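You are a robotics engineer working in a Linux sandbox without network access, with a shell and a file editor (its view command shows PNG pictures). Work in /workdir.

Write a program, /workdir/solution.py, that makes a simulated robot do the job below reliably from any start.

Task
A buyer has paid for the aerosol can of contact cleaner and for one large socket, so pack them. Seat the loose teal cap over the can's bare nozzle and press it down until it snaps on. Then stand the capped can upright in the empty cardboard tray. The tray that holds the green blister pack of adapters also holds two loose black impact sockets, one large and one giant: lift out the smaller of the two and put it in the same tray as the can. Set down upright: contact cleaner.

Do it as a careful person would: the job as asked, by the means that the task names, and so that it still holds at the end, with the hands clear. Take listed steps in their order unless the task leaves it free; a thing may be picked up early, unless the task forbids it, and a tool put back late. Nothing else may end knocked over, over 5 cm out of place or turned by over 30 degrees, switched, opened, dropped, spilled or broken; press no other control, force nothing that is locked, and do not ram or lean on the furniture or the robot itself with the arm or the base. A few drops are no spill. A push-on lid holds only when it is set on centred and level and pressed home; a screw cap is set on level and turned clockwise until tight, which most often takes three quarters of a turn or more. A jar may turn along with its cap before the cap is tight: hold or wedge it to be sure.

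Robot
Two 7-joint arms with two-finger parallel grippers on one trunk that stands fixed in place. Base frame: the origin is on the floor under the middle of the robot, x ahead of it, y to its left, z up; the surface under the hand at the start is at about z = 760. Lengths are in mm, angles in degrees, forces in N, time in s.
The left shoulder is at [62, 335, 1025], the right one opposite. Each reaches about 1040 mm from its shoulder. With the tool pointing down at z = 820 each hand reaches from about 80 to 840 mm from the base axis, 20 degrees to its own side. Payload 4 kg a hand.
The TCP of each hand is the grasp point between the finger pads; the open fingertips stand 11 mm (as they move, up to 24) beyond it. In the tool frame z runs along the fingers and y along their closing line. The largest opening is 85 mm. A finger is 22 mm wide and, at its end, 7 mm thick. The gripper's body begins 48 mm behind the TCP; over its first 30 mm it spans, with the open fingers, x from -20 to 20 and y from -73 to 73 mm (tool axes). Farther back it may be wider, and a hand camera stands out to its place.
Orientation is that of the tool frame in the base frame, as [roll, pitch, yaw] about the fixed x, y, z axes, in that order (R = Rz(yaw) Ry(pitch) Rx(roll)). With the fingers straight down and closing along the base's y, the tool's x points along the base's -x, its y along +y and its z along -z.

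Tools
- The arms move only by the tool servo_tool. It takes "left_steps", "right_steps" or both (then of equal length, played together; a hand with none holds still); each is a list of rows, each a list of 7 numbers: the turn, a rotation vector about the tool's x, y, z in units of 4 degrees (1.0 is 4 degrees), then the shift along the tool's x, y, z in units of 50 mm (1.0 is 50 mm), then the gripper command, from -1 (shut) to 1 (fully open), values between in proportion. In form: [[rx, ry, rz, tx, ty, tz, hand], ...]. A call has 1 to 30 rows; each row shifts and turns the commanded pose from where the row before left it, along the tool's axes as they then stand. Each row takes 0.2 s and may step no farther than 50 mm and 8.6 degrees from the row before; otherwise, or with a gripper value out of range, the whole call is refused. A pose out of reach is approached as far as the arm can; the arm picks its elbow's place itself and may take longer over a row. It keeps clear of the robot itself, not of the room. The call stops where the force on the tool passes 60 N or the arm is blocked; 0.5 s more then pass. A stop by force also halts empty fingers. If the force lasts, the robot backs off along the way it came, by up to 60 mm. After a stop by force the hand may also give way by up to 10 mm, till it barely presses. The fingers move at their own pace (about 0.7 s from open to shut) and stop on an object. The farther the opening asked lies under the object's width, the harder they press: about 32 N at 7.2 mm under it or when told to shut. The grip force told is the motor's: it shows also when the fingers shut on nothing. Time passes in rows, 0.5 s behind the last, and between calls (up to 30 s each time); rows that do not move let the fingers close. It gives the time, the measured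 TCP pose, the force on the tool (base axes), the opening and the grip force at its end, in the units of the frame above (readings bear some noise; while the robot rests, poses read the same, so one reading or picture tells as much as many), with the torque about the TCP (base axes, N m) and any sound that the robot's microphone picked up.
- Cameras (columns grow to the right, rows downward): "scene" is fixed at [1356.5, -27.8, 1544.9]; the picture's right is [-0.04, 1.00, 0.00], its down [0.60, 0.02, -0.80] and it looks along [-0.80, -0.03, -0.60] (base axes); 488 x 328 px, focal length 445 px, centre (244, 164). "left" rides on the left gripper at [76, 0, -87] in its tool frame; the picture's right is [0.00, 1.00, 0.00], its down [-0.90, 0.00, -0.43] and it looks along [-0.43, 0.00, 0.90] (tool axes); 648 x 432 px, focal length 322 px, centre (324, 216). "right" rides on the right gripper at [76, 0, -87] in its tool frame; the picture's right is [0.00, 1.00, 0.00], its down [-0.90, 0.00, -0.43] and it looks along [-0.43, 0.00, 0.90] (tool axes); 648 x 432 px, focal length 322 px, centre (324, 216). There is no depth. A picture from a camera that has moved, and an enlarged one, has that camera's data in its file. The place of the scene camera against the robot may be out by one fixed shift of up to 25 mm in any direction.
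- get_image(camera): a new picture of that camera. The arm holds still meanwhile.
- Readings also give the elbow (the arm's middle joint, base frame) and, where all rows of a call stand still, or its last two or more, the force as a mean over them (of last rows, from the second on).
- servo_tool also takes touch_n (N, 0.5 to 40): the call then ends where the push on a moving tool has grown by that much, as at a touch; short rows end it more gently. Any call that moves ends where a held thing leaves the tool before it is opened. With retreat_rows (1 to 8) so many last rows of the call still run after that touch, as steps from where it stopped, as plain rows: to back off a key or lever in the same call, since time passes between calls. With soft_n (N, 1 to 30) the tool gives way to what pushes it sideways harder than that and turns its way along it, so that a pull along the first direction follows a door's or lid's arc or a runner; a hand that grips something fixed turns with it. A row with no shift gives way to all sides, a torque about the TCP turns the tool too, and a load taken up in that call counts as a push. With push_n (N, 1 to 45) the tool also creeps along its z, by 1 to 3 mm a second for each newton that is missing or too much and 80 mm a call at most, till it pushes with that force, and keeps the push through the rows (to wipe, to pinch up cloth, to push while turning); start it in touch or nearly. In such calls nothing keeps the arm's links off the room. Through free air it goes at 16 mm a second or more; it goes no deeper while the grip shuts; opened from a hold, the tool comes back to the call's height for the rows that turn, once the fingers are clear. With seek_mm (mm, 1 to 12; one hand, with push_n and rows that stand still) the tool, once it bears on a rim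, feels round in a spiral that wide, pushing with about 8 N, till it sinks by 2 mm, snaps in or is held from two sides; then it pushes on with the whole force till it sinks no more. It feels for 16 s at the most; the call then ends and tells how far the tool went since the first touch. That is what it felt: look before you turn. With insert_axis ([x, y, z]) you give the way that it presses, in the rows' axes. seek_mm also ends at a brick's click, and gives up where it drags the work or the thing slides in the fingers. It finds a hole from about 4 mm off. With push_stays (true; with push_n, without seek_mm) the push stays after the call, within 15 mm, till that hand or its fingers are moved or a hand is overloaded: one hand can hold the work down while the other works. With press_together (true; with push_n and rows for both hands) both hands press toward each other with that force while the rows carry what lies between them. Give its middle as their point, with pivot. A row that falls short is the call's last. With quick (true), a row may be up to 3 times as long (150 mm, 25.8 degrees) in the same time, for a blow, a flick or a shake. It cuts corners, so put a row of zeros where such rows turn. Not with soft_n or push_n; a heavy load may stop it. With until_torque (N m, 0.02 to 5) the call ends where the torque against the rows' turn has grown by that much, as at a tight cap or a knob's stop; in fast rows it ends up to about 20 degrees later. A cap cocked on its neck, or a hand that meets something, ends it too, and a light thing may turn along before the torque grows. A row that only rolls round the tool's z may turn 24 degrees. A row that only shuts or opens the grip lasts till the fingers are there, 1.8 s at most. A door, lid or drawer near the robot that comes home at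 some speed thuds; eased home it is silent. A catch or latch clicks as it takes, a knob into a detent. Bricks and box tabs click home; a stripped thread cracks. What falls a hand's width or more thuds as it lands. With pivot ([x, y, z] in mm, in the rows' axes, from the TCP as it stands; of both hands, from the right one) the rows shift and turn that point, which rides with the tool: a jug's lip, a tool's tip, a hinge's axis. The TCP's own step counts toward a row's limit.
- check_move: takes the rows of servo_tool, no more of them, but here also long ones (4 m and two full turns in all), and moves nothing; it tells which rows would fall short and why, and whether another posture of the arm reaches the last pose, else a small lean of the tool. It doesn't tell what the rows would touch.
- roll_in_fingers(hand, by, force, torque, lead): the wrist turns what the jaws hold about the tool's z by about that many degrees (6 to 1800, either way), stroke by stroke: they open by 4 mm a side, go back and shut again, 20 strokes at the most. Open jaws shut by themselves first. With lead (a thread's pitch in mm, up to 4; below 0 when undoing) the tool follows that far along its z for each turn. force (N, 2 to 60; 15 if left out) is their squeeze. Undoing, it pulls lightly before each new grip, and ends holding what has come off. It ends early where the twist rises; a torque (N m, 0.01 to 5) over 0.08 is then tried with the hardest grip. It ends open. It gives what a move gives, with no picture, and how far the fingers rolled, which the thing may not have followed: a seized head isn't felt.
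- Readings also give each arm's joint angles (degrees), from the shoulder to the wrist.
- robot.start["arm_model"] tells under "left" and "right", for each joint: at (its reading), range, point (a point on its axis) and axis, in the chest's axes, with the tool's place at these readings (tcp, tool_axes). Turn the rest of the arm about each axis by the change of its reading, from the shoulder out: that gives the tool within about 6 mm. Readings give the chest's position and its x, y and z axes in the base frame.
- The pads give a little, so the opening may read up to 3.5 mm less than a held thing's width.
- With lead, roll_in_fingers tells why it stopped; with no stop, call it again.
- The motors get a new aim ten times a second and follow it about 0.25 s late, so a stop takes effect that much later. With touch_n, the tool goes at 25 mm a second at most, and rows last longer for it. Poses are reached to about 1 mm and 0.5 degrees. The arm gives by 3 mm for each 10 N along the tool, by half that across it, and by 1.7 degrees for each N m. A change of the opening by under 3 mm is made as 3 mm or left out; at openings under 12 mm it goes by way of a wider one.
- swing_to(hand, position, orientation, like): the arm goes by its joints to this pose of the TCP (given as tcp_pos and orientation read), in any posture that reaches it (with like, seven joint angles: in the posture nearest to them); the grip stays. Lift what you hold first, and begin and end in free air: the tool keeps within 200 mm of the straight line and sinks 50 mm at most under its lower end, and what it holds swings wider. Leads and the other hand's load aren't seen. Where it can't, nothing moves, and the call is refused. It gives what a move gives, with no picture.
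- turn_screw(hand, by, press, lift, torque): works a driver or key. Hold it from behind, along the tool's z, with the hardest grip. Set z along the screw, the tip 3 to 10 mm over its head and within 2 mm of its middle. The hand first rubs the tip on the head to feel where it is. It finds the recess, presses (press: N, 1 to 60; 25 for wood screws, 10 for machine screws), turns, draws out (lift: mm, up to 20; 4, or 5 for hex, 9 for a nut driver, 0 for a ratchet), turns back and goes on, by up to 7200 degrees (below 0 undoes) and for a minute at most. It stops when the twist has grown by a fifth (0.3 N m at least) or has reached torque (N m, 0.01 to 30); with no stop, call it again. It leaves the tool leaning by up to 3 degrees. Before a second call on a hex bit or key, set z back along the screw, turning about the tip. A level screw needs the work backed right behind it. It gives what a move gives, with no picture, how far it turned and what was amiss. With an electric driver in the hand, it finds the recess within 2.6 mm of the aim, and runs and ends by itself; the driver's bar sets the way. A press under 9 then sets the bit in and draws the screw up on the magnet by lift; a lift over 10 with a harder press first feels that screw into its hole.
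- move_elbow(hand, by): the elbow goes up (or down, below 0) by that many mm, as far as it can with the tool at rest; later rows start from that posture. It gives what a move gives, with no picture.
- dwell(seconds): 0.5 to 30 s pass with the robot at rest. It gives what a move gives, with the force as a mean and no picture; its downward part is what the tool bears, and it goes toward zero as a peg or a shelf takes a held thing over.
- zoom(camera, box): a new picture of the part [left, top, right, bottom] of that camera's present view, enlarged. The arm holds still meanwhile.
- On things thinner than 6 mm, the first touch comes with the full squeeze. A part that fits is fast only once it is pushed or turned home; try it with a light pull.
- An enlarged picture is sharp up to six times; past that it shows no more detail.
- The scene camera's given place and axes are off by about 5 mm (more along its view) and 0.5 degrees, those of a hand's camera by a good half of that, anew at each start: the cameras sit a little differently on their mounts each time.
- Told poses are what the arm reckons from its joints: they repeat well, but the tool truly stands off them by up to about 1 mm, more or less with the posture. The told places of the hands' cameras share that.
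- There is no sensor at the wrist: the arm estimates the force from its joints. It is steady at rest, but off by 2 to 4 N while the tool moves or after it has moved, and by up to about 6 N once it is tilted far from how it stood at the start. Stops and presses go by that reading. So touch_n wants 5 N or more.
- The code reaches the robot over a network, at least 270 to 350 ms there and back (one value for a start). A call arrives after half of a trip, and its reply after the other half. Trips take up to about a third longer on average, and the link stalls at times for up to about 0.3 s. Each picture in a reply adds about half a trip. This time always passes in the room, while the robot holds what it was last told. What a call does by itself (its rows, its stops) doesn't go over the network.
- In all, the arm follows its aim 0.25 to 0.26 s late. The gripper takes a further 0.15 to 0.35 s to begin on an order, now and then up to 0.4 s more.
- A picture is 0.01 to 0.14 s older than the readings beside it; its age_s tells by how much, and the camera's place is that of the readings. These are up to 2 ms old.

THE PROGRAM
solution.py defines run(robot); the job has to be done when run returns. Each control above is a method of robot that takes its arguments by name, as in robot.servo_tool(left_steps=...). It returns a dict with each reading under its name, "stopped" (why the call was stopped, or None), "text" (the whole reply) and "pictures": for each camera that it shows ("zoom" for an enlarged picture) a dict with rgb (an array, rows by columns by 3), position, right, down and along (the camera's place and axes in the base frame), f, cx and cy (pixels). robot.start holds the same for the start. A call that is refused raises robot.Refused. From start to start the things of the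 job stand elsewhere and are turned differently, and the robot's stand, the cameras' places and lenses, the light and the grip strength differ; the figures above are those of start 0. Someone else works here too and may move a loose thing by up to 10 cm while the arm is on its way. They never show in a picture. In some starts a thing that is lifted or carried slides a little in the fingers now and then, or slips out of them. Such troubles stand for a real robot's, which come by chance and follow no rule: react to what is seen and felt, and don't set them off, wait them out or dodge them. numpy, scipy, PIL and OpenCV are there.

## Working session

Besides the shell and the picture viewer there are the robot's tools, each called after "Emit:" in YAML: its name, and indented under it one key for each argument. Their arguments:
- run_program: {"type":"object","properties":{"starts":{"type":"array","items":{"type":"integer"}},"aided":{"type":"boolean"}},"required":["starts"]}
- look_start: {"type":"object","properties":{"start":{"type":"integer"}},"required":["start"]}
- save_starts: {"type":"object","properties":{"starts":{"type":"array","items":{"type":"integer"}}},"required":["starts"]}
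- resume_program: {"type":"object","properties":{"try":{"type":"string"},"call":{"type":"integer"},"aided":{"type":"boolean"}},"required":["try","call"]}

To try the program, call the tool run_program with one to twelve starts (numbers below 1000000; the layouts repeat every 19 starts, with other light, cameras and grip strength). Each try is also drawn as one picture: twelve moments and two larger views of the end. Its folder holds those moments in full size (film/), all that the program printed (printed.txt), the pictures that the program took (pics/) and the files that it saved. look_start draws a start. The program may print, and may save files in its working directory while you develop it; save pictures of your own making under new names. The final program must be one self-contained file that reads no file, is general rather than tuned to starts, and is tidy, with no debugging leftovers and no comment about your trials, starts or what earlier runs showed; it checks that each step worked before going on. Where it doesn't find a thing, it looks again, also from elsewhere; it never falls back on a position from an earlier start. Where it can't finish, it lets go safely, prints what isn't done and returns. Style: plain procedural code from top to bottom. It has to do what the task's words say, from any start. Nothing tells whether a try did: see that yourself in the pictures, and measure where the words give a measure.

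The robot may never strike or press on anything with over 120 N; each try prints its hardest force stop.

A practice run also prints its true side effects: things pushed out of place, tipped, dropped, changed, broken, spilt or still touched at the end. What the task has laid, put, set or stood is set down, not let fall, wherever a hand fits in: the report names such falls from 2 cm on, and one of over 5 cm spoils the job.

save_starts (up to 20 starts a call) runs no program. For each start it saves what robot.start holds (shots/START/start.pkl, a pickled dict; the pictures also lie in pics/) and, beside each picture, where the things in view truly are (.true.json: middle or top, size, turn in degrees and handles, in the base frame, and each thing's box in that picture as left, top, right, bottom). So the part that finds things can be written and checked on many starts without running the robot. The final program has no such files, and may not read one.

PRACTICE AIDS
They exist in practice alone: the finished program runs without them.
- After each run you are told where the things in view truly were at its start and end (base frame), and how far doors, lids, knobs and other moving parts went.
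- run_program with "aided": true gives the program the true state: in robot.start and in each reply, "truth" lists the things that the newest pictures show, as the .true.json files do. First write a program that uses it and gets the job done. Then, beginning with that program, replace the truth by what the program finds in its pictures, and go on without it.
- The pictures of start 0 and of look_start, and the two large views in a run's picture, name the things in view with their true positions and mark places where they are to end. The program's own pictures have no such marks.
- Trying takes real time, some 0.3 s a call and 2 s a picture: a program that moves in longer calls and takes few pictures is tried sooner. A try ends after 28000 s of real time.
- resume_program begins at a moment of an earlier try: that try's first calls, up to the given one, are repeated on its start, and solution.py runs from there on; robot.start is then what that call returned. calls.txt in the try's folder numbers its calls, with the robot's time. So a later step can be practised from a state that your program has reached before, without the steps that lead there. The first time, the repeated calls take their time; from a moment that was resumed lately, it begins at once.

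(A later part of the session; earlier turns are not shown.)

```bash
cd /workdir && for s in 1044 1047 1046; do echo == $s; ls runs/040_start$s/pics | grep png | tr '\n' ' '; echo; done
cat > /tmp/sheet.py <<'E'
import sys,glob,os
from PIL import Image,ImageDraw
d=sys.argv[1]; out=sys.argv[2]
fs=[f for f in sorted(glob.glob(d+'/pics/*.png')) if 'scene' not in f]
if len(sys.argv)>3: fs=fs[int(sys.argv[3]):int(sys.argv[4])]
w,h=216,144; n=7
im=Image.new('RGB',(w*n,h*((len(fs)+n-1)//n)))
for i,f in enumerate(fs):
    t=Image.open(f).convert('RGB').resize((w,h)); ImageDraw.Draw(t).text((2,2),os.path.basename(f)[:-4],fill=(255,255,0)); im.paste(t,(i%n*w,i//n*h))
im.save(out)
E
python /tmp/sheet.py runs/040_start1044 /tmp/s1044.png; python /tmp/sheet.py runs/040_start1047 /tmp/s1047.png
```

```text
== 1044
000_left.png 000_right.png 000_scene.png 004_left.png 007_right.png 009_right.png 012_right.png 014_right.png 015_left.png 019_right.png 028_right.png 031_right.png 032_left.png 036_right.png 043_right.png 045_left.png 056_right.png 057_left.png 060_right.png 063_right.png 066_right.png 071_right.png 075_right.png 076_left.png 078_right.png 080_left.png 081_right.png 084_left.png 085_right.png 087_left.png 088_right.png 091_left.png 092_right.png 094_left.png 095_right.png 097_left.png 098_right.png 101_left.png 102_right.png 105_right.png 114_right.png 116_right.png 118_right.png 122_left.png 124_left.png 127_left.png 129_left.png 133_left.png 148_right.png 149_left.png 152_right.png 156_right.png 163_right.png 164_left.png 166_right.png 170_right.png 173_left.png 185_right.png 187_right.png 189_right.png 
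== 1047
000_left.png 000_right.png 000_scene.png 004_left.png 007_right.png 009_right.png 012_right.png 014_right.png 015_left.png 019_right.png 026_right.png 028_left.png 037_right.png 038_left.png 041_right.png 044_right.png 046_right.png 052_right.png 056_right.png 057_left.png 059_right.png 062_left.png 063_right.png 065_left.png 067_right.png 069_left.png 070_right.png 072_left.png 074_right.png 076_left.png 077_right.png 079_left.png 081_right.png 083_left.png 084_right.png 086_left.png 087_right.png 091_right.png 100_right.png 102_right.png 106_right.png 109_left.png 112_left.png 114_left.png 116_left.png 121_left.png 131_left.png 133_left.png 138_left.png 153_right.png 154_left.png 158_right.png 162_right.png 166_left.png 174_right.png 175_left.png 177_right.png 181_right.png 185_left.png 196_right.png 198_right.png 200_right.png 
== 1046
000_left.png 000_right.png 000_scene.png 004_left.png 007_right.png 009_right.png 012_right.png 014_right.png 015_left.png 019_right.png 026_right.png 028_left.png 039_right.png 043_right.png 045_right.png 048_right.png 053_right.png 057_right.png 058_left.png 060_right.png 063_left.png 064_right.png 066_left.png 067_right.png 070_left.png 071_right.png 073_left.png 074_right.png 077_left.png 078_right.png 080_left.png 081_right.png 083_left.png 085_right.png 088_right.png 097_right.png 099_right.png 101_right.png 105_left.png 107_left.png 110_left.png 112_left.png 117_left.png 124_left.png 126_left.png 130_left.png 137_left.png 139_left.png 152_left.png 154_left.png 159_left.png 173_right.png 174_left.png 177_right.png 181_right.png 184_left.png 195_right.png 197_right.png 199_right.png 
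```

View /tmp/s1044.png

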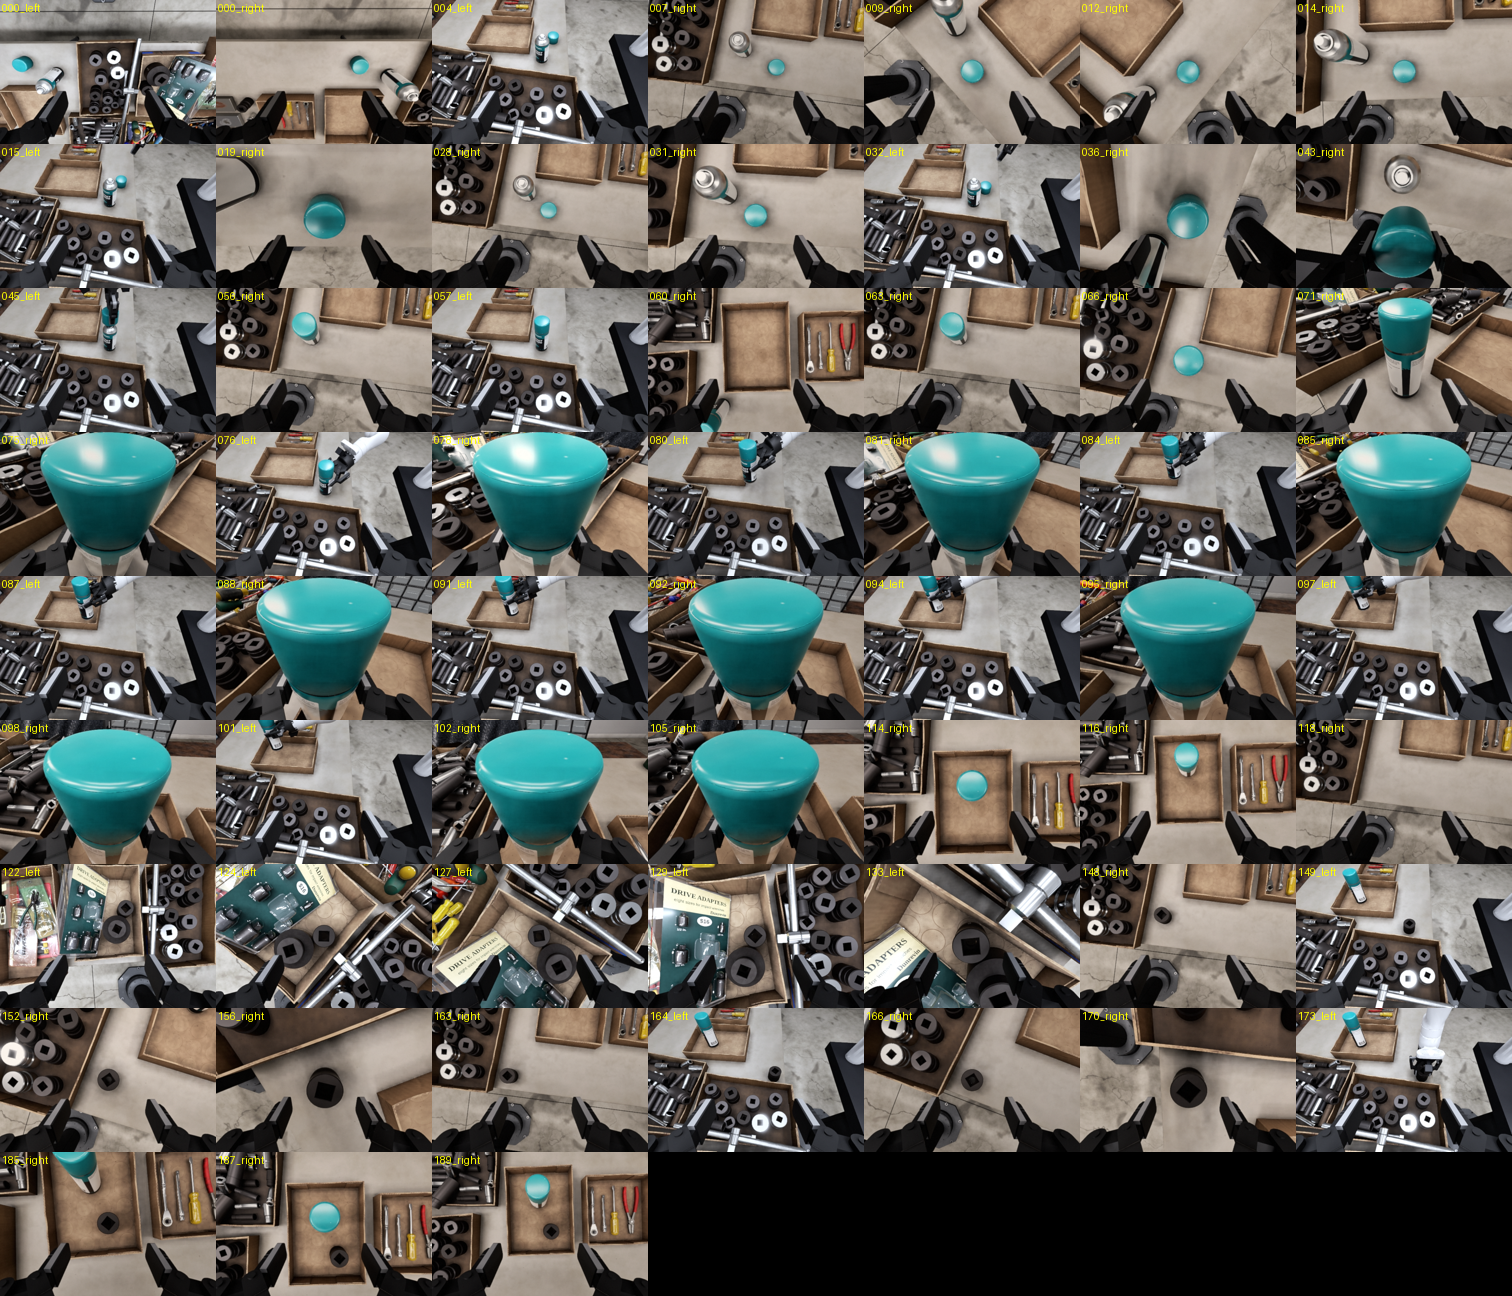

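View /tmp/s1047.png

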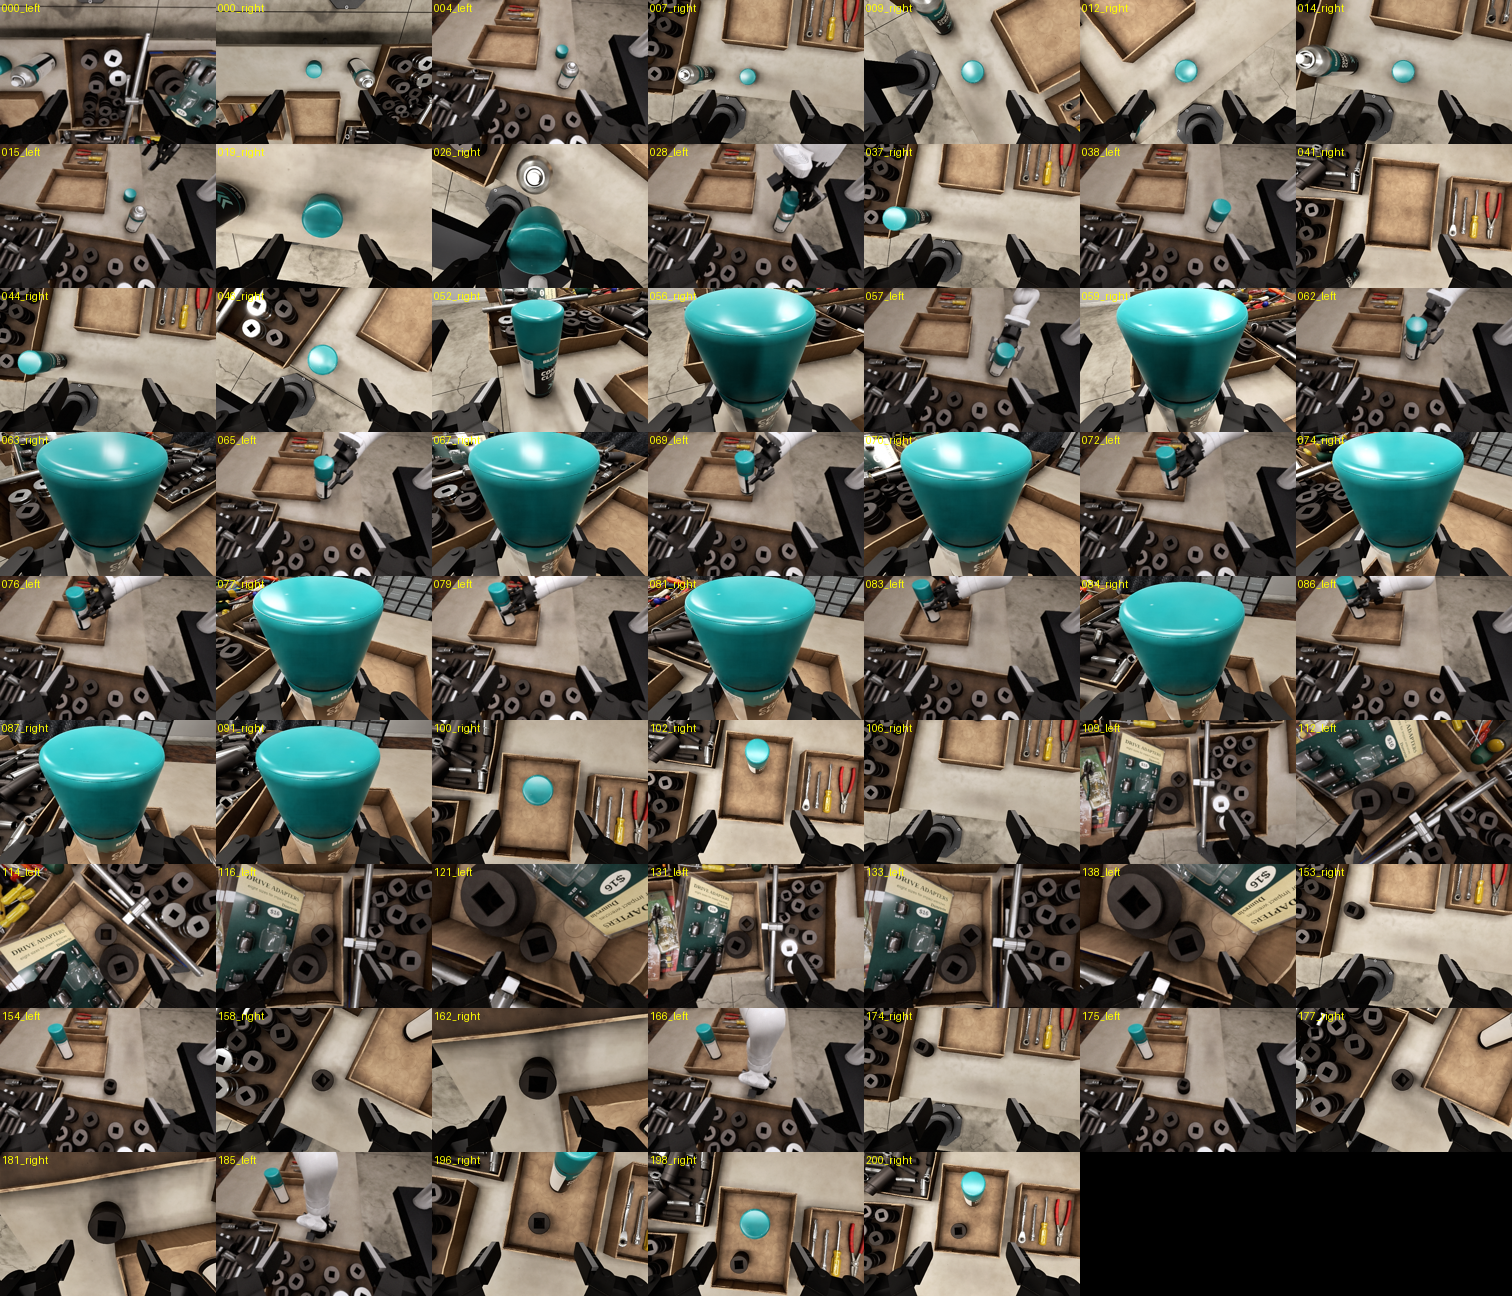

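Emit:
run_program:
  starts: [1055,1056,1057,1058,1059,1060,1061]
  aided: false

```text
start 1055: the program ran to its end; ended at 217 s after 124 calls; force stops 0; side effects: none; picture: runs/041_start1055/film.png
truly, at the start (base frame, mm): contact cleaner can middle [701.0, -176.0, 841.0], turned -89.0 degrees; sold tray top [750.0, -360.0, 764.0], turned -90.0 degrees; large impact socket middle [587.0, 225.0, 792.0], turned -52.0 degrees; sliding head middle [567.0, 133.0, 838.0], slid to 0.0 (shut -171.0, open 197.0); sliding t-bar middle [554.0, 134.0, 838.0], turned 175.0 degrees; impact socket middle [520.0, 5.0, 796.0], turned -4.0 degrees; drive adapter middle [637.0, 101.0, 827.0], turned -6.0 degrees; impact socket middle [547.0, 66.0, 795.0], turned -17.0 degrees; lid middle [460.0, -350.0, 783.0], turned -90.0 degrees; impact socket middle [613.0, -26.0, 794.0], turned -57.0 degrees; socket middle [487.0, 80.0, 796.0], turned -86.0 degrees; impact socket middle [637.0, 36.0, 794.0], turned -26.0 degrees; impact socket middle [598.0, 86.0, 790.0], turned -59.0 degrees; impact socket middle [430.0, -14.0, 794.0], turned -34.0 degrees; heavy socket tray middle [551.0, 18.0, 790.0], turned -90.0 degrees; socket middle [418.0, 61.0, 794.0], turned -21.0 degrees
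truly, at the end (base frame, mm): contact cleaner can middle [808.0, -361.0, 844.0], turned -121.0 degrees; sold tray top [750.0, -360.0, 764.0], turned -90.0 degrees; large impact socket middle [669.0, -400.0, 792.0], turned -116.0 degrees; lid middle [808.0, -361.0, 916.0], turned -108.0 degrees; sliding head middle [567.0, 133.0, 838.0], slid to 0.0 (shut -171.0, open 197.0); sliding t-bar middle [554.0, 134.0, 838.0], turned 175.0 degrees; drive adapter middle [637.0, 101.0, 827.0], turned -6.0 degrees; drive adapter middle [676.0, 113.0, 810.0], turned -77.0 degrees; impact socket middle [598.0, 86.0, 790.0], turned -59.0 degrees; impact socket middle [547.0, 66.0, 795.0], turned -17.0 degrees; impact socket middle [637.0, 36.0, 794.0], turned -26.0 degrees; sold tray middle [750.0, -360.0, 787.0], turned -90.0 degrees; flat screwdriver middle [867.0, 185.0, 873.0], turned 3.0 degrees; impact socket middle [679.0, 74.0, 789.0], turned -77.0 degrees; socket middle [487.0, 80.0, 796.0], turned -86.0 degrees; flat screwdriver middle [847.0, 182.0, 841.0], turned 3.0 degrees
truly, parts that move: sliding head slides from -171 (shut) to 197 (open) mm: 0 at the start, 0 to 0 on the way, 0 at the end
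Done: the capped can and the large socket stand in the tray.

start 1056: the program ran to its end; ended at 324 s after 177 calls; force stops 0; side effects: none; picture: runs/041_start1056/film.png
truly, at the start (base frame, mm): contact cleaner can middle [629.0, -74.0, 841.0], turned 106.0 degrees; sold tray top [850.0, -260.0, 764.0], turned -90.0 degrees; large impact socket middle [687.0, 325.0, 792.0], turned -52.0 degrees; socket middle [518.0, 161.0, 794.0], turned -21.0 degrees; impact socket middle [530.0, 86.0, 794.0], turned -34.0 degrees; socket middle [587.0, 180.0, 796.0], turned -86.0 degrees; impact socket middle [620.0, 105.0, 796.0], turned -4.0 degrees; sliding t-bar middle [654.0, 234.0, 838.0], turned 175.0 degrees; sliding head middle [667.0, 233.0, 838.0], slid to 0.0 (shut -171.0, open 197.0); impact socket middle [647.0, 166.0, 795.0], turned -17.0 degrees; heavy socket tray middle [651.0, 118.0, 790.0], turned -90.0 degrees; impact socket middle [698.0, 186.0, 790.0], turned -59.0 degrees; giant impact socket middle [611.0, 364.0, 806.0], turned -122.0 degrees; drive adapter middle [737.0, 201.0, 827.0], turned -6.0 degrees; lid middle [560.0, -250.0, 783.0], turned -90.0 degrees; impact socket middle [713.0, 74.0, 794.0], turned -57.0 degrees
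truly, at the end (base frame, mm): contact cleaner can middle [908.0, -263.0, 844.0], turned 67.0 degrees; sold tray top [850.0, -260.0, 764.0], turned -90.0 degrees; large impact socket middle [772.0, -221.0, 792.0], turned 99.0 degrees; lid middle [908.0, -263.0, 916.0], turned -116.0 degrees; sliding t-bar middle [654.0, 234.0, 838.0], turned 175.0 degrees; sliding head middle [667.0, 233.0, 838.0], slid to 0.0 (shut -171.0, open 197.0); impact socket middle [620.0, 105.0, 796.0], turned -4.0 degrees; socket middle [587.0, 180.0, 796.0], turned -86.0 degrees; impact socket middle [647.0, 166.0, 795.0], turned -17.0 degrees; impact socket middle [530.0, 86.0, 794.0], turned -34.0 degrees; drive adapter middle [737.0, 201.0, 827.0], turned -6.0 degrees; sold tray middle [850.0, -260.0, 787.0], turned -90.0 degrees; socket middle [518.0, 161.0, 794.0], turned -21.0 degrees; impact socket middle [713.0, 74.0, 794.0], turned -57.0 degrees; heavy socket tray middle [651.0, 118.0, 790.0], turned -90.0 degrees; impact socket middle [698.0, 186.0, 790.0], turned -59.0 degrees
truly, parts that move: sliding head slides from -171 (shut) to 197 (open) mm: 0 at the start, 0 to 0 on the way, 0 at the end
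Trying again: the can slid in the fingers
Trying again: the held thing slipped out
Done: the capped can and the large socket stand in the tray.

start 1057: the program ran to its end; ended at 290 s after 155 calls; force stops 0; side effects: none; picture: runs/041_start1057/film.png
truly, at the start (base frame, mm): contact cleaner can middle [658.0, -130.0, 841.0], turned 12.0 degrees; sold tray top [800.0, -310.0, 764.0], turned -90.0 degrees; large impact socket middle [637.0, 275.0, 792.0], turned -52.0 degrees; socket middle [468.0, 111.0, 794.0], turned -21.0 degrees; impact socket middle [480.0, 36.0, 794.0], turned -34.0 degrees; socket middle [537.0, 130.0, 796.0], turned -86.0 degrees; sliding t-bar middle [604.0, 184.0, 838.0], turned 175.0 degrees; sliding head middle [617.0, 183.0, 838.0], slid to 0.0 (shut -171.0, open 197.0); impact socket middle [570.0, 55.0, 796.0], turned -4.0 degrees; impact socket middle [597.0, 116.0, 795.0], turned -17.0 degrees; drive adapter middle [687.0, 151.0, 827.0], turned -6.0 degrees; heavy socket tray middle [601.0, 68.0, 790.0], turned -90.0 degrees; impact socket middle [648.0, 136.0, 790.0], turned -59.0 degrees; lid middle [510.0, -300.0, 783.0], turned -90.0 degrees; impact socket middle [663.0, 24.0, 794.0], turned -57.0 degrees; giant impact socket middle [561.0, 314.0, 806.0], turned -122.0 degrees
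truly, at the end (base frame, mm): contact cleaner can middle [857.0, -312.0, 844.0], turned -25.0 degrees; sold tray top [800.0, -310.0, 764.0], turned -90.0 degrees; large impact socket middle [721.0, -271.0, 792.0], turned 92.0 degrees; lid middle [857.0, -312.0, 916.0], turned -119.0 degrees; sliding head middle [617.0, 183.0, 838.0], slid to 0.0 (shut -171.0, open 197.0); sliding t-bar middle [604.0, 184.0, 838.0], turned 175.0 degrees; drive adapter middle [687.0, 151.0, 827.0], turned -6.0 degrees; impact socket middle [597.0, 116.0, 795.0], turned -17.0 degrees; impact socket middle [570.0, 55.0, 796.0], turned -4.0 degrees; socket middle [537.0, 130.0, 796.0], turned -86.0 degrees; impact socket middle [648.0, 136.0, 790.0], turned -59.0 degrees; sold tray middle [800.0, -310.0, 787.0], turned -90.0 degrees; impact socket middle [687.0, 86.0, 794.0], turned -26.0 degrees; impact socket middle [663.0, 24.0, 794.0], turned -57.0 degrees; drive adapter middle [726.0, 163.0, 810.0], turned -77.0 degrees; heavy socket tray middle [601.0, 68.0, 790.0], turned -90.0 degrees
truly, parts that move: sliding head slides from -171 (shut) to 197 (open) mm: 0 at the start, 0 to 0 on the way, 0 at the end
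Trying again: the held thing slipped out
Trying again: the socket isn't where it was seen
Done: the capped can and the large socket stand in the tray.

start 1058: the program ran to its end; ended at 243 s after 131 calls; force stops 0; side effects: none; picture: runs/041_start1058/film.png
truly, at the start (base frame, mm): contact cleaner can middle [410.0, -85.0, 841.0], turned -79.0 degrees; sold tray top [750.0, -260.0, 764.0], turned -90.0 degrees; large impact socket middle [587.0, 325.0, 792.0], turned -52.0 degrees; impact socket middle [430.0, 86.0, 794.0], turned -34.0 degrees; socket middle [418.0, 161.0, 794.0], turned -21.0 degrees; impact socket middle [520.0, 105.0, 796.0], turned -4.0 degrees; socket middle [487.0, 180.0, 796.0], turned -86.0 degrees; sliding t-bar middle [554.0, 234.0, 838.0], turned 175.0 degrees; sliding head middle [567.0, 233.0, 838.0], slid to 0.0 (shut -171.0, open 197.0); impact socket middle [547.0, 166.0, 795.0], turned -17.0 degrees; lid middle [460.0, -250.0, 783.0], turned -90.0 degrees; heavy socket tray middle [551.0, 118.0, 790.0], turned -90.0 degrees; drive adapter middle [637.0, 201.0, 827.0], turned -6.0 degrees; impact socket middle [613.0, 74.0, 794.0], turned -57.0 degrees; impact socket middle [598.0, 186.0, 790.0], turned -59.0 degrees; impact socket middle [637.0, 136.0, 794.0], turned -26.0 degrees
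truly, at the end (base frame, mm): contact cleaner can middle [805.0, -261.0, 844.0], turned -149.0 degrees; sold tray top [750.0, -260.0, 764.0], turned -90.0 degrees; large impact socket middle [667.0, -222.0, 792.0], turned 86.0 degrees; lid middle [805.0, -261.0, 916.0], turned -135.0 degrees; drive adapter middle [637.0, 201.0, 827.0], turned -6.0 degrees; sliding head middle [567.0, 233.0, 838.0], slid to 0.0 (shut -171.0, open 197.0); sliding t-bar middle [554.0, 234.0, 838.0], turned 175.0 degrees; impact socket middle [613.0, 74.0, 794.0], turned -57.0 degrees; impact socket middle [637.0, 136.0, 794.0], turned -26.0 degrees; impact socket middle [520.0, 105.0, 796.0], turned -4.0 degrees; impact socket middle [547.0, 166.0, 795.0], turned -17.0 degrees; impact socket middle [598.0, 186.0, 790.0], turned -59.0 degrees; sold tray middle [750.0, -260.0, 787.0], turned -90.0 degrees; drive adapter middle [676.0, 213.0, 810.0], turned -77.0 degrees; impact socket middle [699.0, 63.0, 794.0], turned -71.0 degrees; impact socket middle [707.0, 130.0, 791.0], turned -55.0 degrees
truly, parts that move: sliding head slides from -171 (shut) to 197 (open) mm: 0 at the start, 0 to 0 on the way, 0 at the end
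Done: the capped can and the large socket stand in the tray.

start 1059: the program ran to its end; ended at 250 s after 142 calls; force stops 0; side effects: none; picture: runs/041_start1059/film.png
truly, at the start (base frame, mm): contact cleaner can middle [475.0, -216.0, 841.0], turned 101.0 degrees; sold tray top [750.0, -360.0, 764.0], turned -90.0 degrees; large impact socket middle [587.0, 225.0, 792.0], turned -52.0 degrees; sliding t-bar middle [554.0, 134.0, 838.0], turned 175.0 degrees; sliding head middle [567.0, 133.0, 838.0], slid to 0.0 (shut -171.0, open 197.0); drive adapter middle [637.0, 101.0, 827.0], turned -6.0 degrees; impact socket middle [547.0, 66.0, 795.0], turned -17.0 degrees; impact socket middle [520.0, 5.0, 796.0], turned -4.0 degrees; socket middle [487.0, 80.0, 796.0], turned -86.0 degrees; impact socket middle [598.0, 86.0, 790.0], turned -59.0 degrees; impact socket middle [637.0, 36.0, 794.0], turned -26.0 degrees; impact socket middle [613.0, -26.0, 794.0], turned -57.0 degrees; heavy socket tray middle [551.0, 18.0, 790.0], turned -90.0 degrees; socket middle [418.0, 61.0, 794.0], turned -21.0 degrees; impact socket middle [430.0, -14.0, 794.0], turned -34.0 degrees; drive adapter middle [676.0, 113.0, 810.0], turned -77.0 degrees
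truly, at the end (base frame, mm): contact cleaner can middle [806.0, -362.0, 844.0], turned 38.0 degrees; sold tray top [750.0, -360.0, 764.0], turned -90.0 degrees; large impact socket middle [672.0, -400.0, 792.0], turned -111.0 degrees; lid middle [806.0, -362.0, 916.0], turned -162.0 degrees; sliding head middle [567.0, 133.0, 838.0], slid to 0.0 (shut -171.0, open 197.0); sliding t-bar middle [554.0, 134.0, 838.0], turned 175.0 degrees; drive adapter middle [637.0, 101.0, 827.0], turned -6.0 degrees; drive adapter middle [676.0, 113.0, 810.0], turned -77.0 degrees; impact socket middle [598.0, 86.0, 790.0], turned -59.0 degrees; impact socket middle [547.0, 66.0, 795.0], turned -17.0 degrees; sold tray middle [750.0, -360.0, 787.0], turned -90.0 degrees; impact socket middle [637.0, 36.0, 794.0], turned -26.0 degrees; flat screwdriver middle [867.0, 185.0, 873.0], turned 3.0 degrees; impact socket middle [679.0, 74.0, 789.0], turned -77.0 degrees; socket middle [487.0, 80.0, 796.0], turned -86.0 degrees; flat screwdriver middle [847.0, 182.0, 841.0], turned 3.0 degrees
truly, parts that move: sliding head slides from -171 (shut) to 197 (open) mm: 0 at the start, 0 to 0 on the way, 0 at the end
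Trying again: the socket isn't where it was seen
Done: the capped can and the large socket stand in the tray.

start 1060: the program ran to its end; ended at 345 s after 193 calls; force stops 0; side effects: none; picture: runs/041_start1060/film.png
truly, at the start (base frame, mm): contact cleaner can middle [436.0, -146.0, 841.0], turned 27.0 degrees; sold tray top [750.0, -310.0, 764.0], turned -90.0 degrees; large impact socket middle [587.0, 275.0, 792.0], turned -52.0 degrees; sliding head middle [567.0, 183.0, 838.0], slid to 0.0 (shut -171.0, open 197.0); sliding t-bar middle [554.0, 184.0, 838.0], turned 175.0 degrees; impact socket middle [520.0, 55.0, 796.0], turned -4.0 degrees; drive adapter middle [637.0, 151.0, 827.0], turned -6.0 degrees; impact socket middle [547.0, 116.0, 795.0], turned -17.0 degrees; impact socket middle [613.0, 24.0, 794.0], turned -57.0 degrees; socket middle [487.0, 130.0, 796.0], turned -86.0 degrees; impact socket middle [637.0, 86.0, 794.0], turned -26.0 degrees; impact socket middle [430.0, 36.0, 794.0], turned -34.0 degrees; heavy socket tray middle [551.0, 69.0, 790.0], turned -90.0 degrees; impact socket middle [598.0, 136.0, 790.0], turned -59.0 degrees; socket middle [418.0, 111.0, 794.0], turned -21.0 degrees; impact socket middle [699.0, 13.0, 794.0], turned -71.0 degrees
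truly, at the end (base frame, mm): contact cleaner can middle [803.0, -312.0, 844.0], turned -48.0 degrees; sold tray top [750.0, -310.0, 764.0], turned -90.0 degrees; large impact socket middle [671.0, -271.0, 792.0], turned 91.0 degrees; lid middle [803.0, -312.0, 916.0], turned -143.0 degrees; sliding head middle [567.0, 183.0, 838.0], slid to 0.0 (shut -171.0, open 197.0); sliding t-bar middle [554.0, 184.0, 838.0], turned 175.0 degrees; drive adapter middle [637.0, 151.0, 827.0], turned -6.0 degrees; impact socket middle [637.0, 86.0, 794.0], turned -26.0 degrees; impact socket middle [547.0, 116.0, 795.0], turned -17.0 degrees; drive adapter middle [676.0, 163.0, 810.0], turned -77.0 degrees; impact socket middle [598.0, 136.0, 790.0], turned -59.0 degrees; impact socket middle [613.0, 24.0, 794.0], turned -57.0 degrees; impact socket middle [520.0, 55.0, 796.0], turned -4.0 degrees; sold tray middle [750.0, -310.0, 787.0], turned -90.0 degrees; impact socket middle [679.0, 124.0, 789.0], turned -77.0 degrees; socket middle [487.0, 130.0, 796.0], turned -86.0 degrees
truly, parts that move: sliding head slides from -171 (shut) to 197 (open) mm: 0 at the start, 0 to 0 on the way, 0 at the end
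Trying again: the held thing slipped out
Done: the capped can and the large socket stand in the tray.

start 1061: the program ran to its end; ended at 243 s after 133 calls; force stops 0; side effects: none; picture: runs/041_start1061/film.png
truly, at the start (base frame, mm): contact cleaner can middle [559.0, -142.0, 841.0], turned -89.0 degrees; sold tray top [800.0, -260.0, 764.0], turned -90.0 degrees; large impact socket middle [637.0, 325.0, 792.0], turned -52.0 degrees; lid middle [510.0, -250.0, 783.0], turned -90.0 degrees; impact socket middle [480.0, 86.0, 794.0], turned -34.0 degrees; socket middle [468.0, 161.0, 794.0], turned -21.0 degrees; impact socket middle [570.0, 105.0, 796.0], turned -4.0 degrees; socket middle [537.0, 180.0, 796.0], turned -86.0 degrees; sliding t-bar middle [604.0, 234.0, 838.0], turned 175.0 degrees; sliding head middle [617.0, 233.0, 838.0], slid to 0.0 (shut -171.0, open 197.0); impact socket middle [597.0, 166.0, 795.0], turned -17.0 degrees; impact socket middle [663.0, 74.0, 794.0], turned -57.0 degrees; heavy socket tray middle [601.0, 118.0, 790.0], turned -90.0 degrees; drive adapter middle [687.0, 201.0, 827.0], turned -6.0 degrees; impact socket middle [648.0, 186.0, 790.0], turned -59.0 degrees; impact socket middle [687.0, 136.0, 794.0], turned -26.0 degrees
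truly, at the end (base frame, mm): contact cleaner can middle [855.0, -260.0, 844.0], turned -143.0 degrees; sold tray top [800.0, -260.0, 764.0], turned -90.0 degrees; large impact socket middle [720.0, -221.0, 792.0], turned 89.0 degrees; lid middle [855.0, -260.0, 916.0], turned -143.0 degrees; sliding head middle [617.0, 233.0, 838.0], slid to 0.0 (shut -171.0, open 197.0); sliding t-bar middle [604.0, 234.0, 838.0], turned 175.0 degrees; drive adapter middle [687.0, 201.0, 827.0], turned -6.0 degrees; impact socket middle [570.0, 105.0, 796.0], turned -4.0 degrees; impact socket middle [597.0, 166.0, 795.0], turned -17.0 degrees; impact socket middle [663.0, 74.0, 794.0], turned -57.0 degrees; socket middle [537.0, 180.0, 796.0], turned -86.0 degrees; impact socket middle [687.0, 136.0, 794.0], turned -26.0 degrees; sold tray middle [800.0, -260.0, 787.0], turned -90.0 degrees; impact socket middle [648.0, 186.0, 790.0], turned -59.0 degrees; impact socket middle [480.0, 86.0, 794.0], turned -34.0 degrees; heavy socket tray middle [601.0, 118.0, 790.0], turned -90.0 degrees
truly, parts that move: sliding head slides from -171 (shut) to 197 (open) mm: 0 at the start, 0 to 0 on the way, 0 at the end
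Done: the capped can and the large socket stand in the tray.
```

```bash
cd /workdir && md5sum solution.py runs/041_start1061/solution.py && cat > /tmp/ends.py <<'E'
import glob
from PIL import Image,ImageDraw
ds=sorted(glob.glob('runs/040_*')+glob.glob('runs/041_*'))
w,h,n=300,200,5
im=Image.new('RGB',(w*n,h*4))
for i,d in enumerate(ds):
    f=sorted(glob.glob(d+'/pics/*_right.png'))[-1]
    t=Image.open(f).convert('RGB').resize((w,h)); ImageDraw.Draw(t).text((2,2),d[-4:],fill=(255,255,0)); im.paste(t,(i%n*w,i//n*h))
im.save('/tmp/ends.png')
rows=[]
for s in (1056,1057,1060):
    fs=[f for f in sorted(glob.glob('runs/041_start%d/pics/*.png'%s)) if 'scene' not in f]
    w2,h2,n2=150,100,11
    im=Image.new('RGB',(w2*n2,h2*((len(fs)+n2-1)//n2)))
    for i,f in enumerate(fs):
        t=Image.open(f).convert('RGB').resize((w2,h2)); ImageDraw.Draw(t).text((2,2),'%d '%s+f.split('/')[-1][:5],fill=(255,255,0)); im.paste(t,(i%n2*w2,i//n2*h2))
    im.save('/tmp/s%d.png'%s)
E
python /tmp/ends.py; grep -c "Trying again" runs/040_*/printed.txt runs/041_*/printed.txt; cat runs/040_*/printed.txt runs/041_*/printed.txt | sort | uniq -c
```

```text
4414880c443ab70549cd8e03140c579f  solution.py
4414880c443ab70549cd8e03140c579f  runs/041_start1061/solution.py
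runs/040_start1043/printed.txt:0
runs/040_start1044/printed.txt:2
runs/040_start1045/printed.txt:0
runs/040_start1046/printed.txt:3
runs/040_start1047/printed.txt:2
runs/040_start1048/printed.txt:0
runs/040_start1049/printed.txt:2
runs/040_start1050/printed.txt:1
runs/040_start1051/printed.txt:0
runs/040_start1052/printed.txt:0
runs/040_start1053/printed.txt:0
runs/040_start1054/printed.txt:0
runs/041_start1055/printed.txt:0
runs/041_start1056/printed.txt:2
runs/041_start1057/printed.txt:2
runs/041_start1058/printed.txt:0
runs/041_start1059/printed.txt:1
runs/041_start1060/printed.txt:1
runs/041_start1061/printed.txt:0
     19 Done: the capped can and the large socket stand in the tray.
      2 Trying again: the can slid in the fingers
      3 Trying again: the fingers came down on something
      6 Trying again: the held thing slipped out
      4 Trying again: the socket isn't where it was seen
      1 Trying again: the socket was hemmed in
```

View /tmp/ends.png

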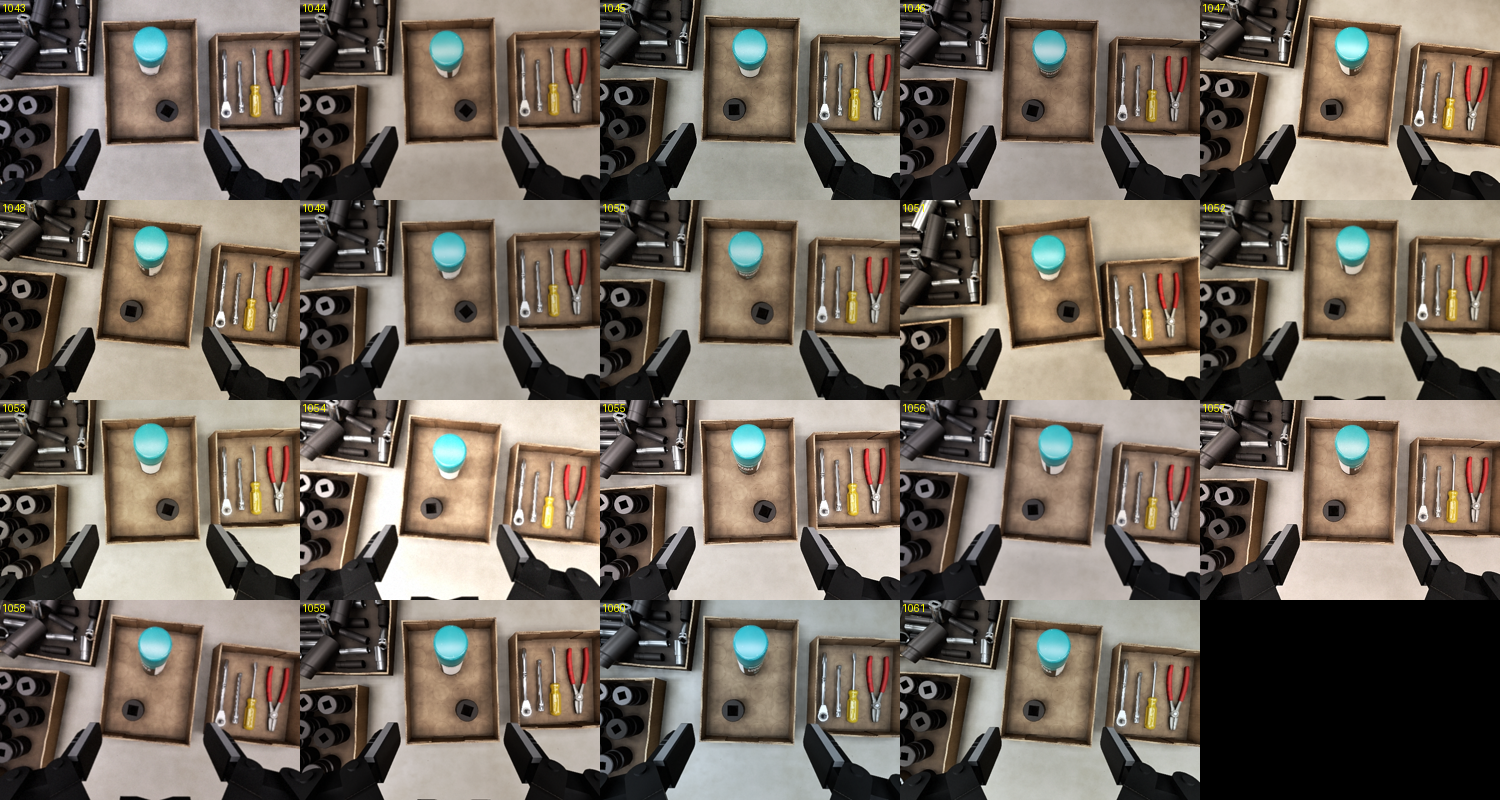

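View /tmp/s1056.png

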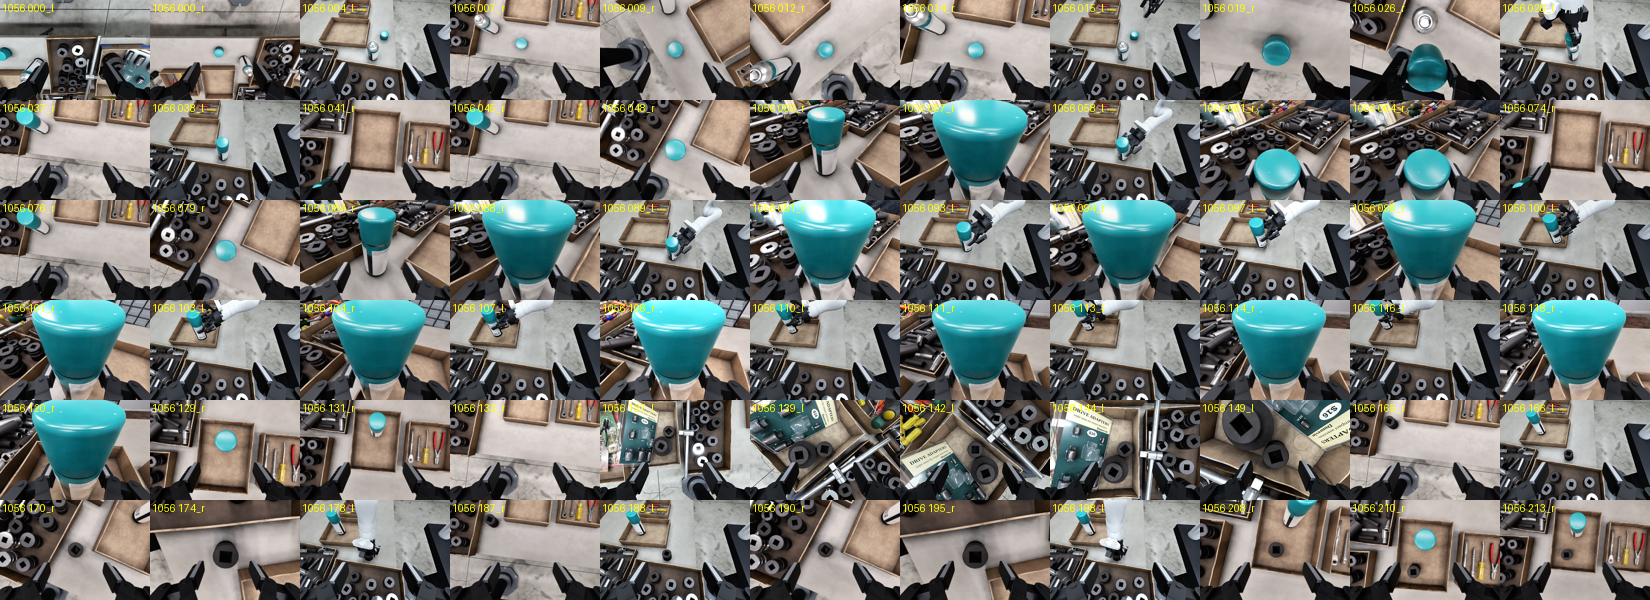

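View /tmp/s1057.png

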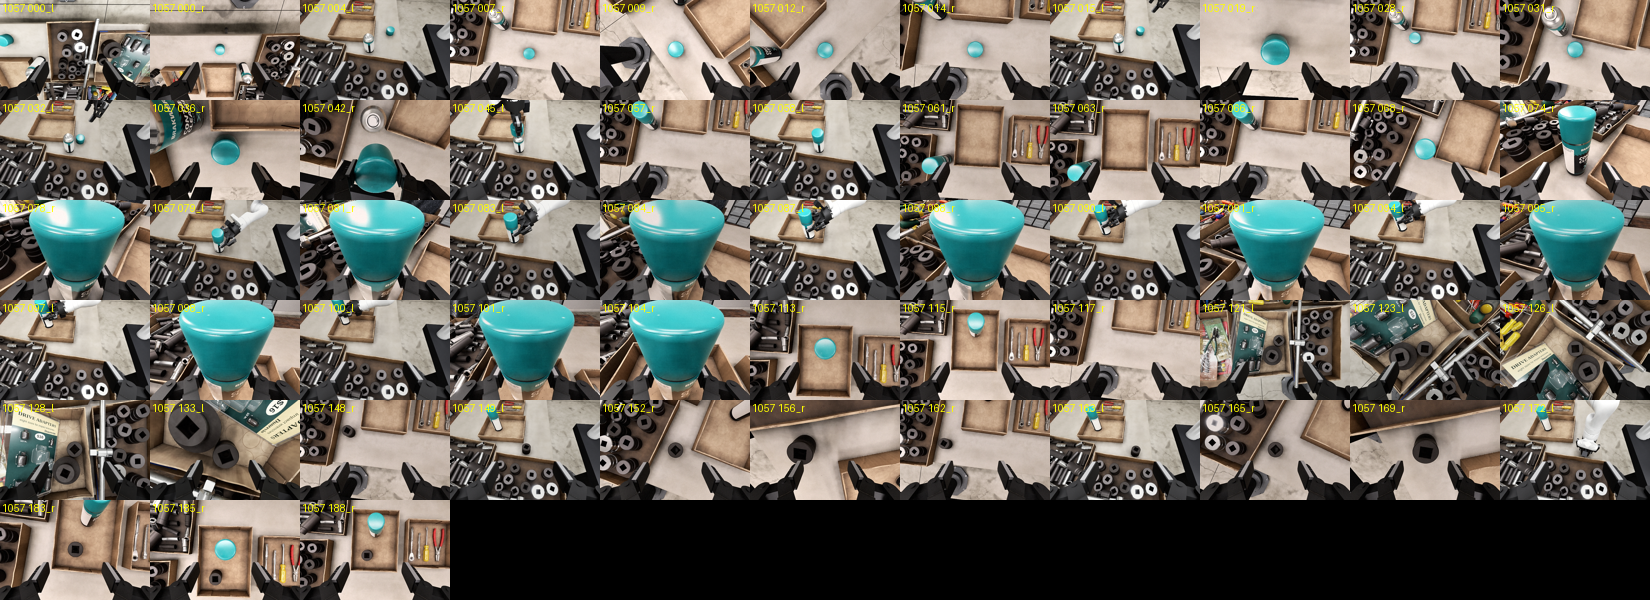

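View /tmp/s1060.png

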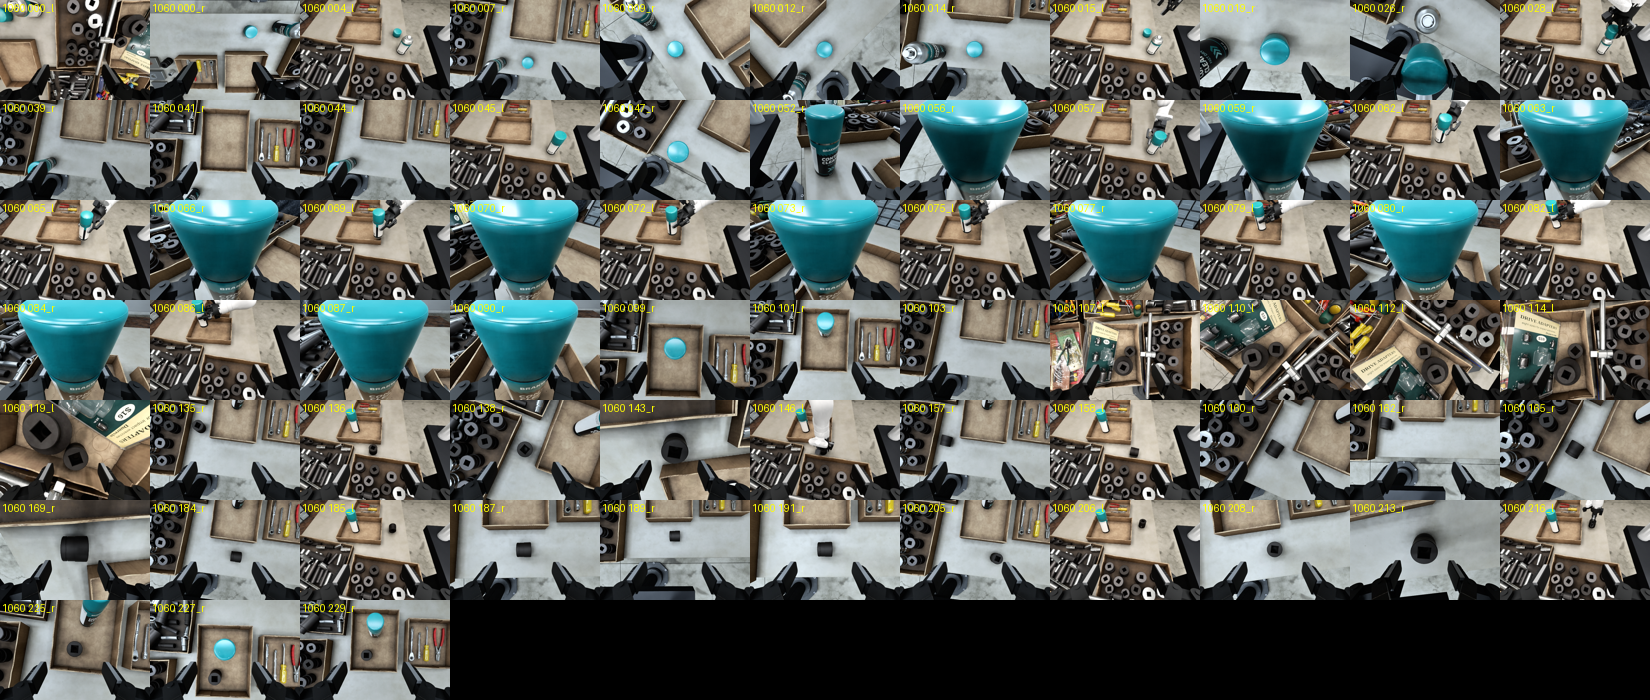

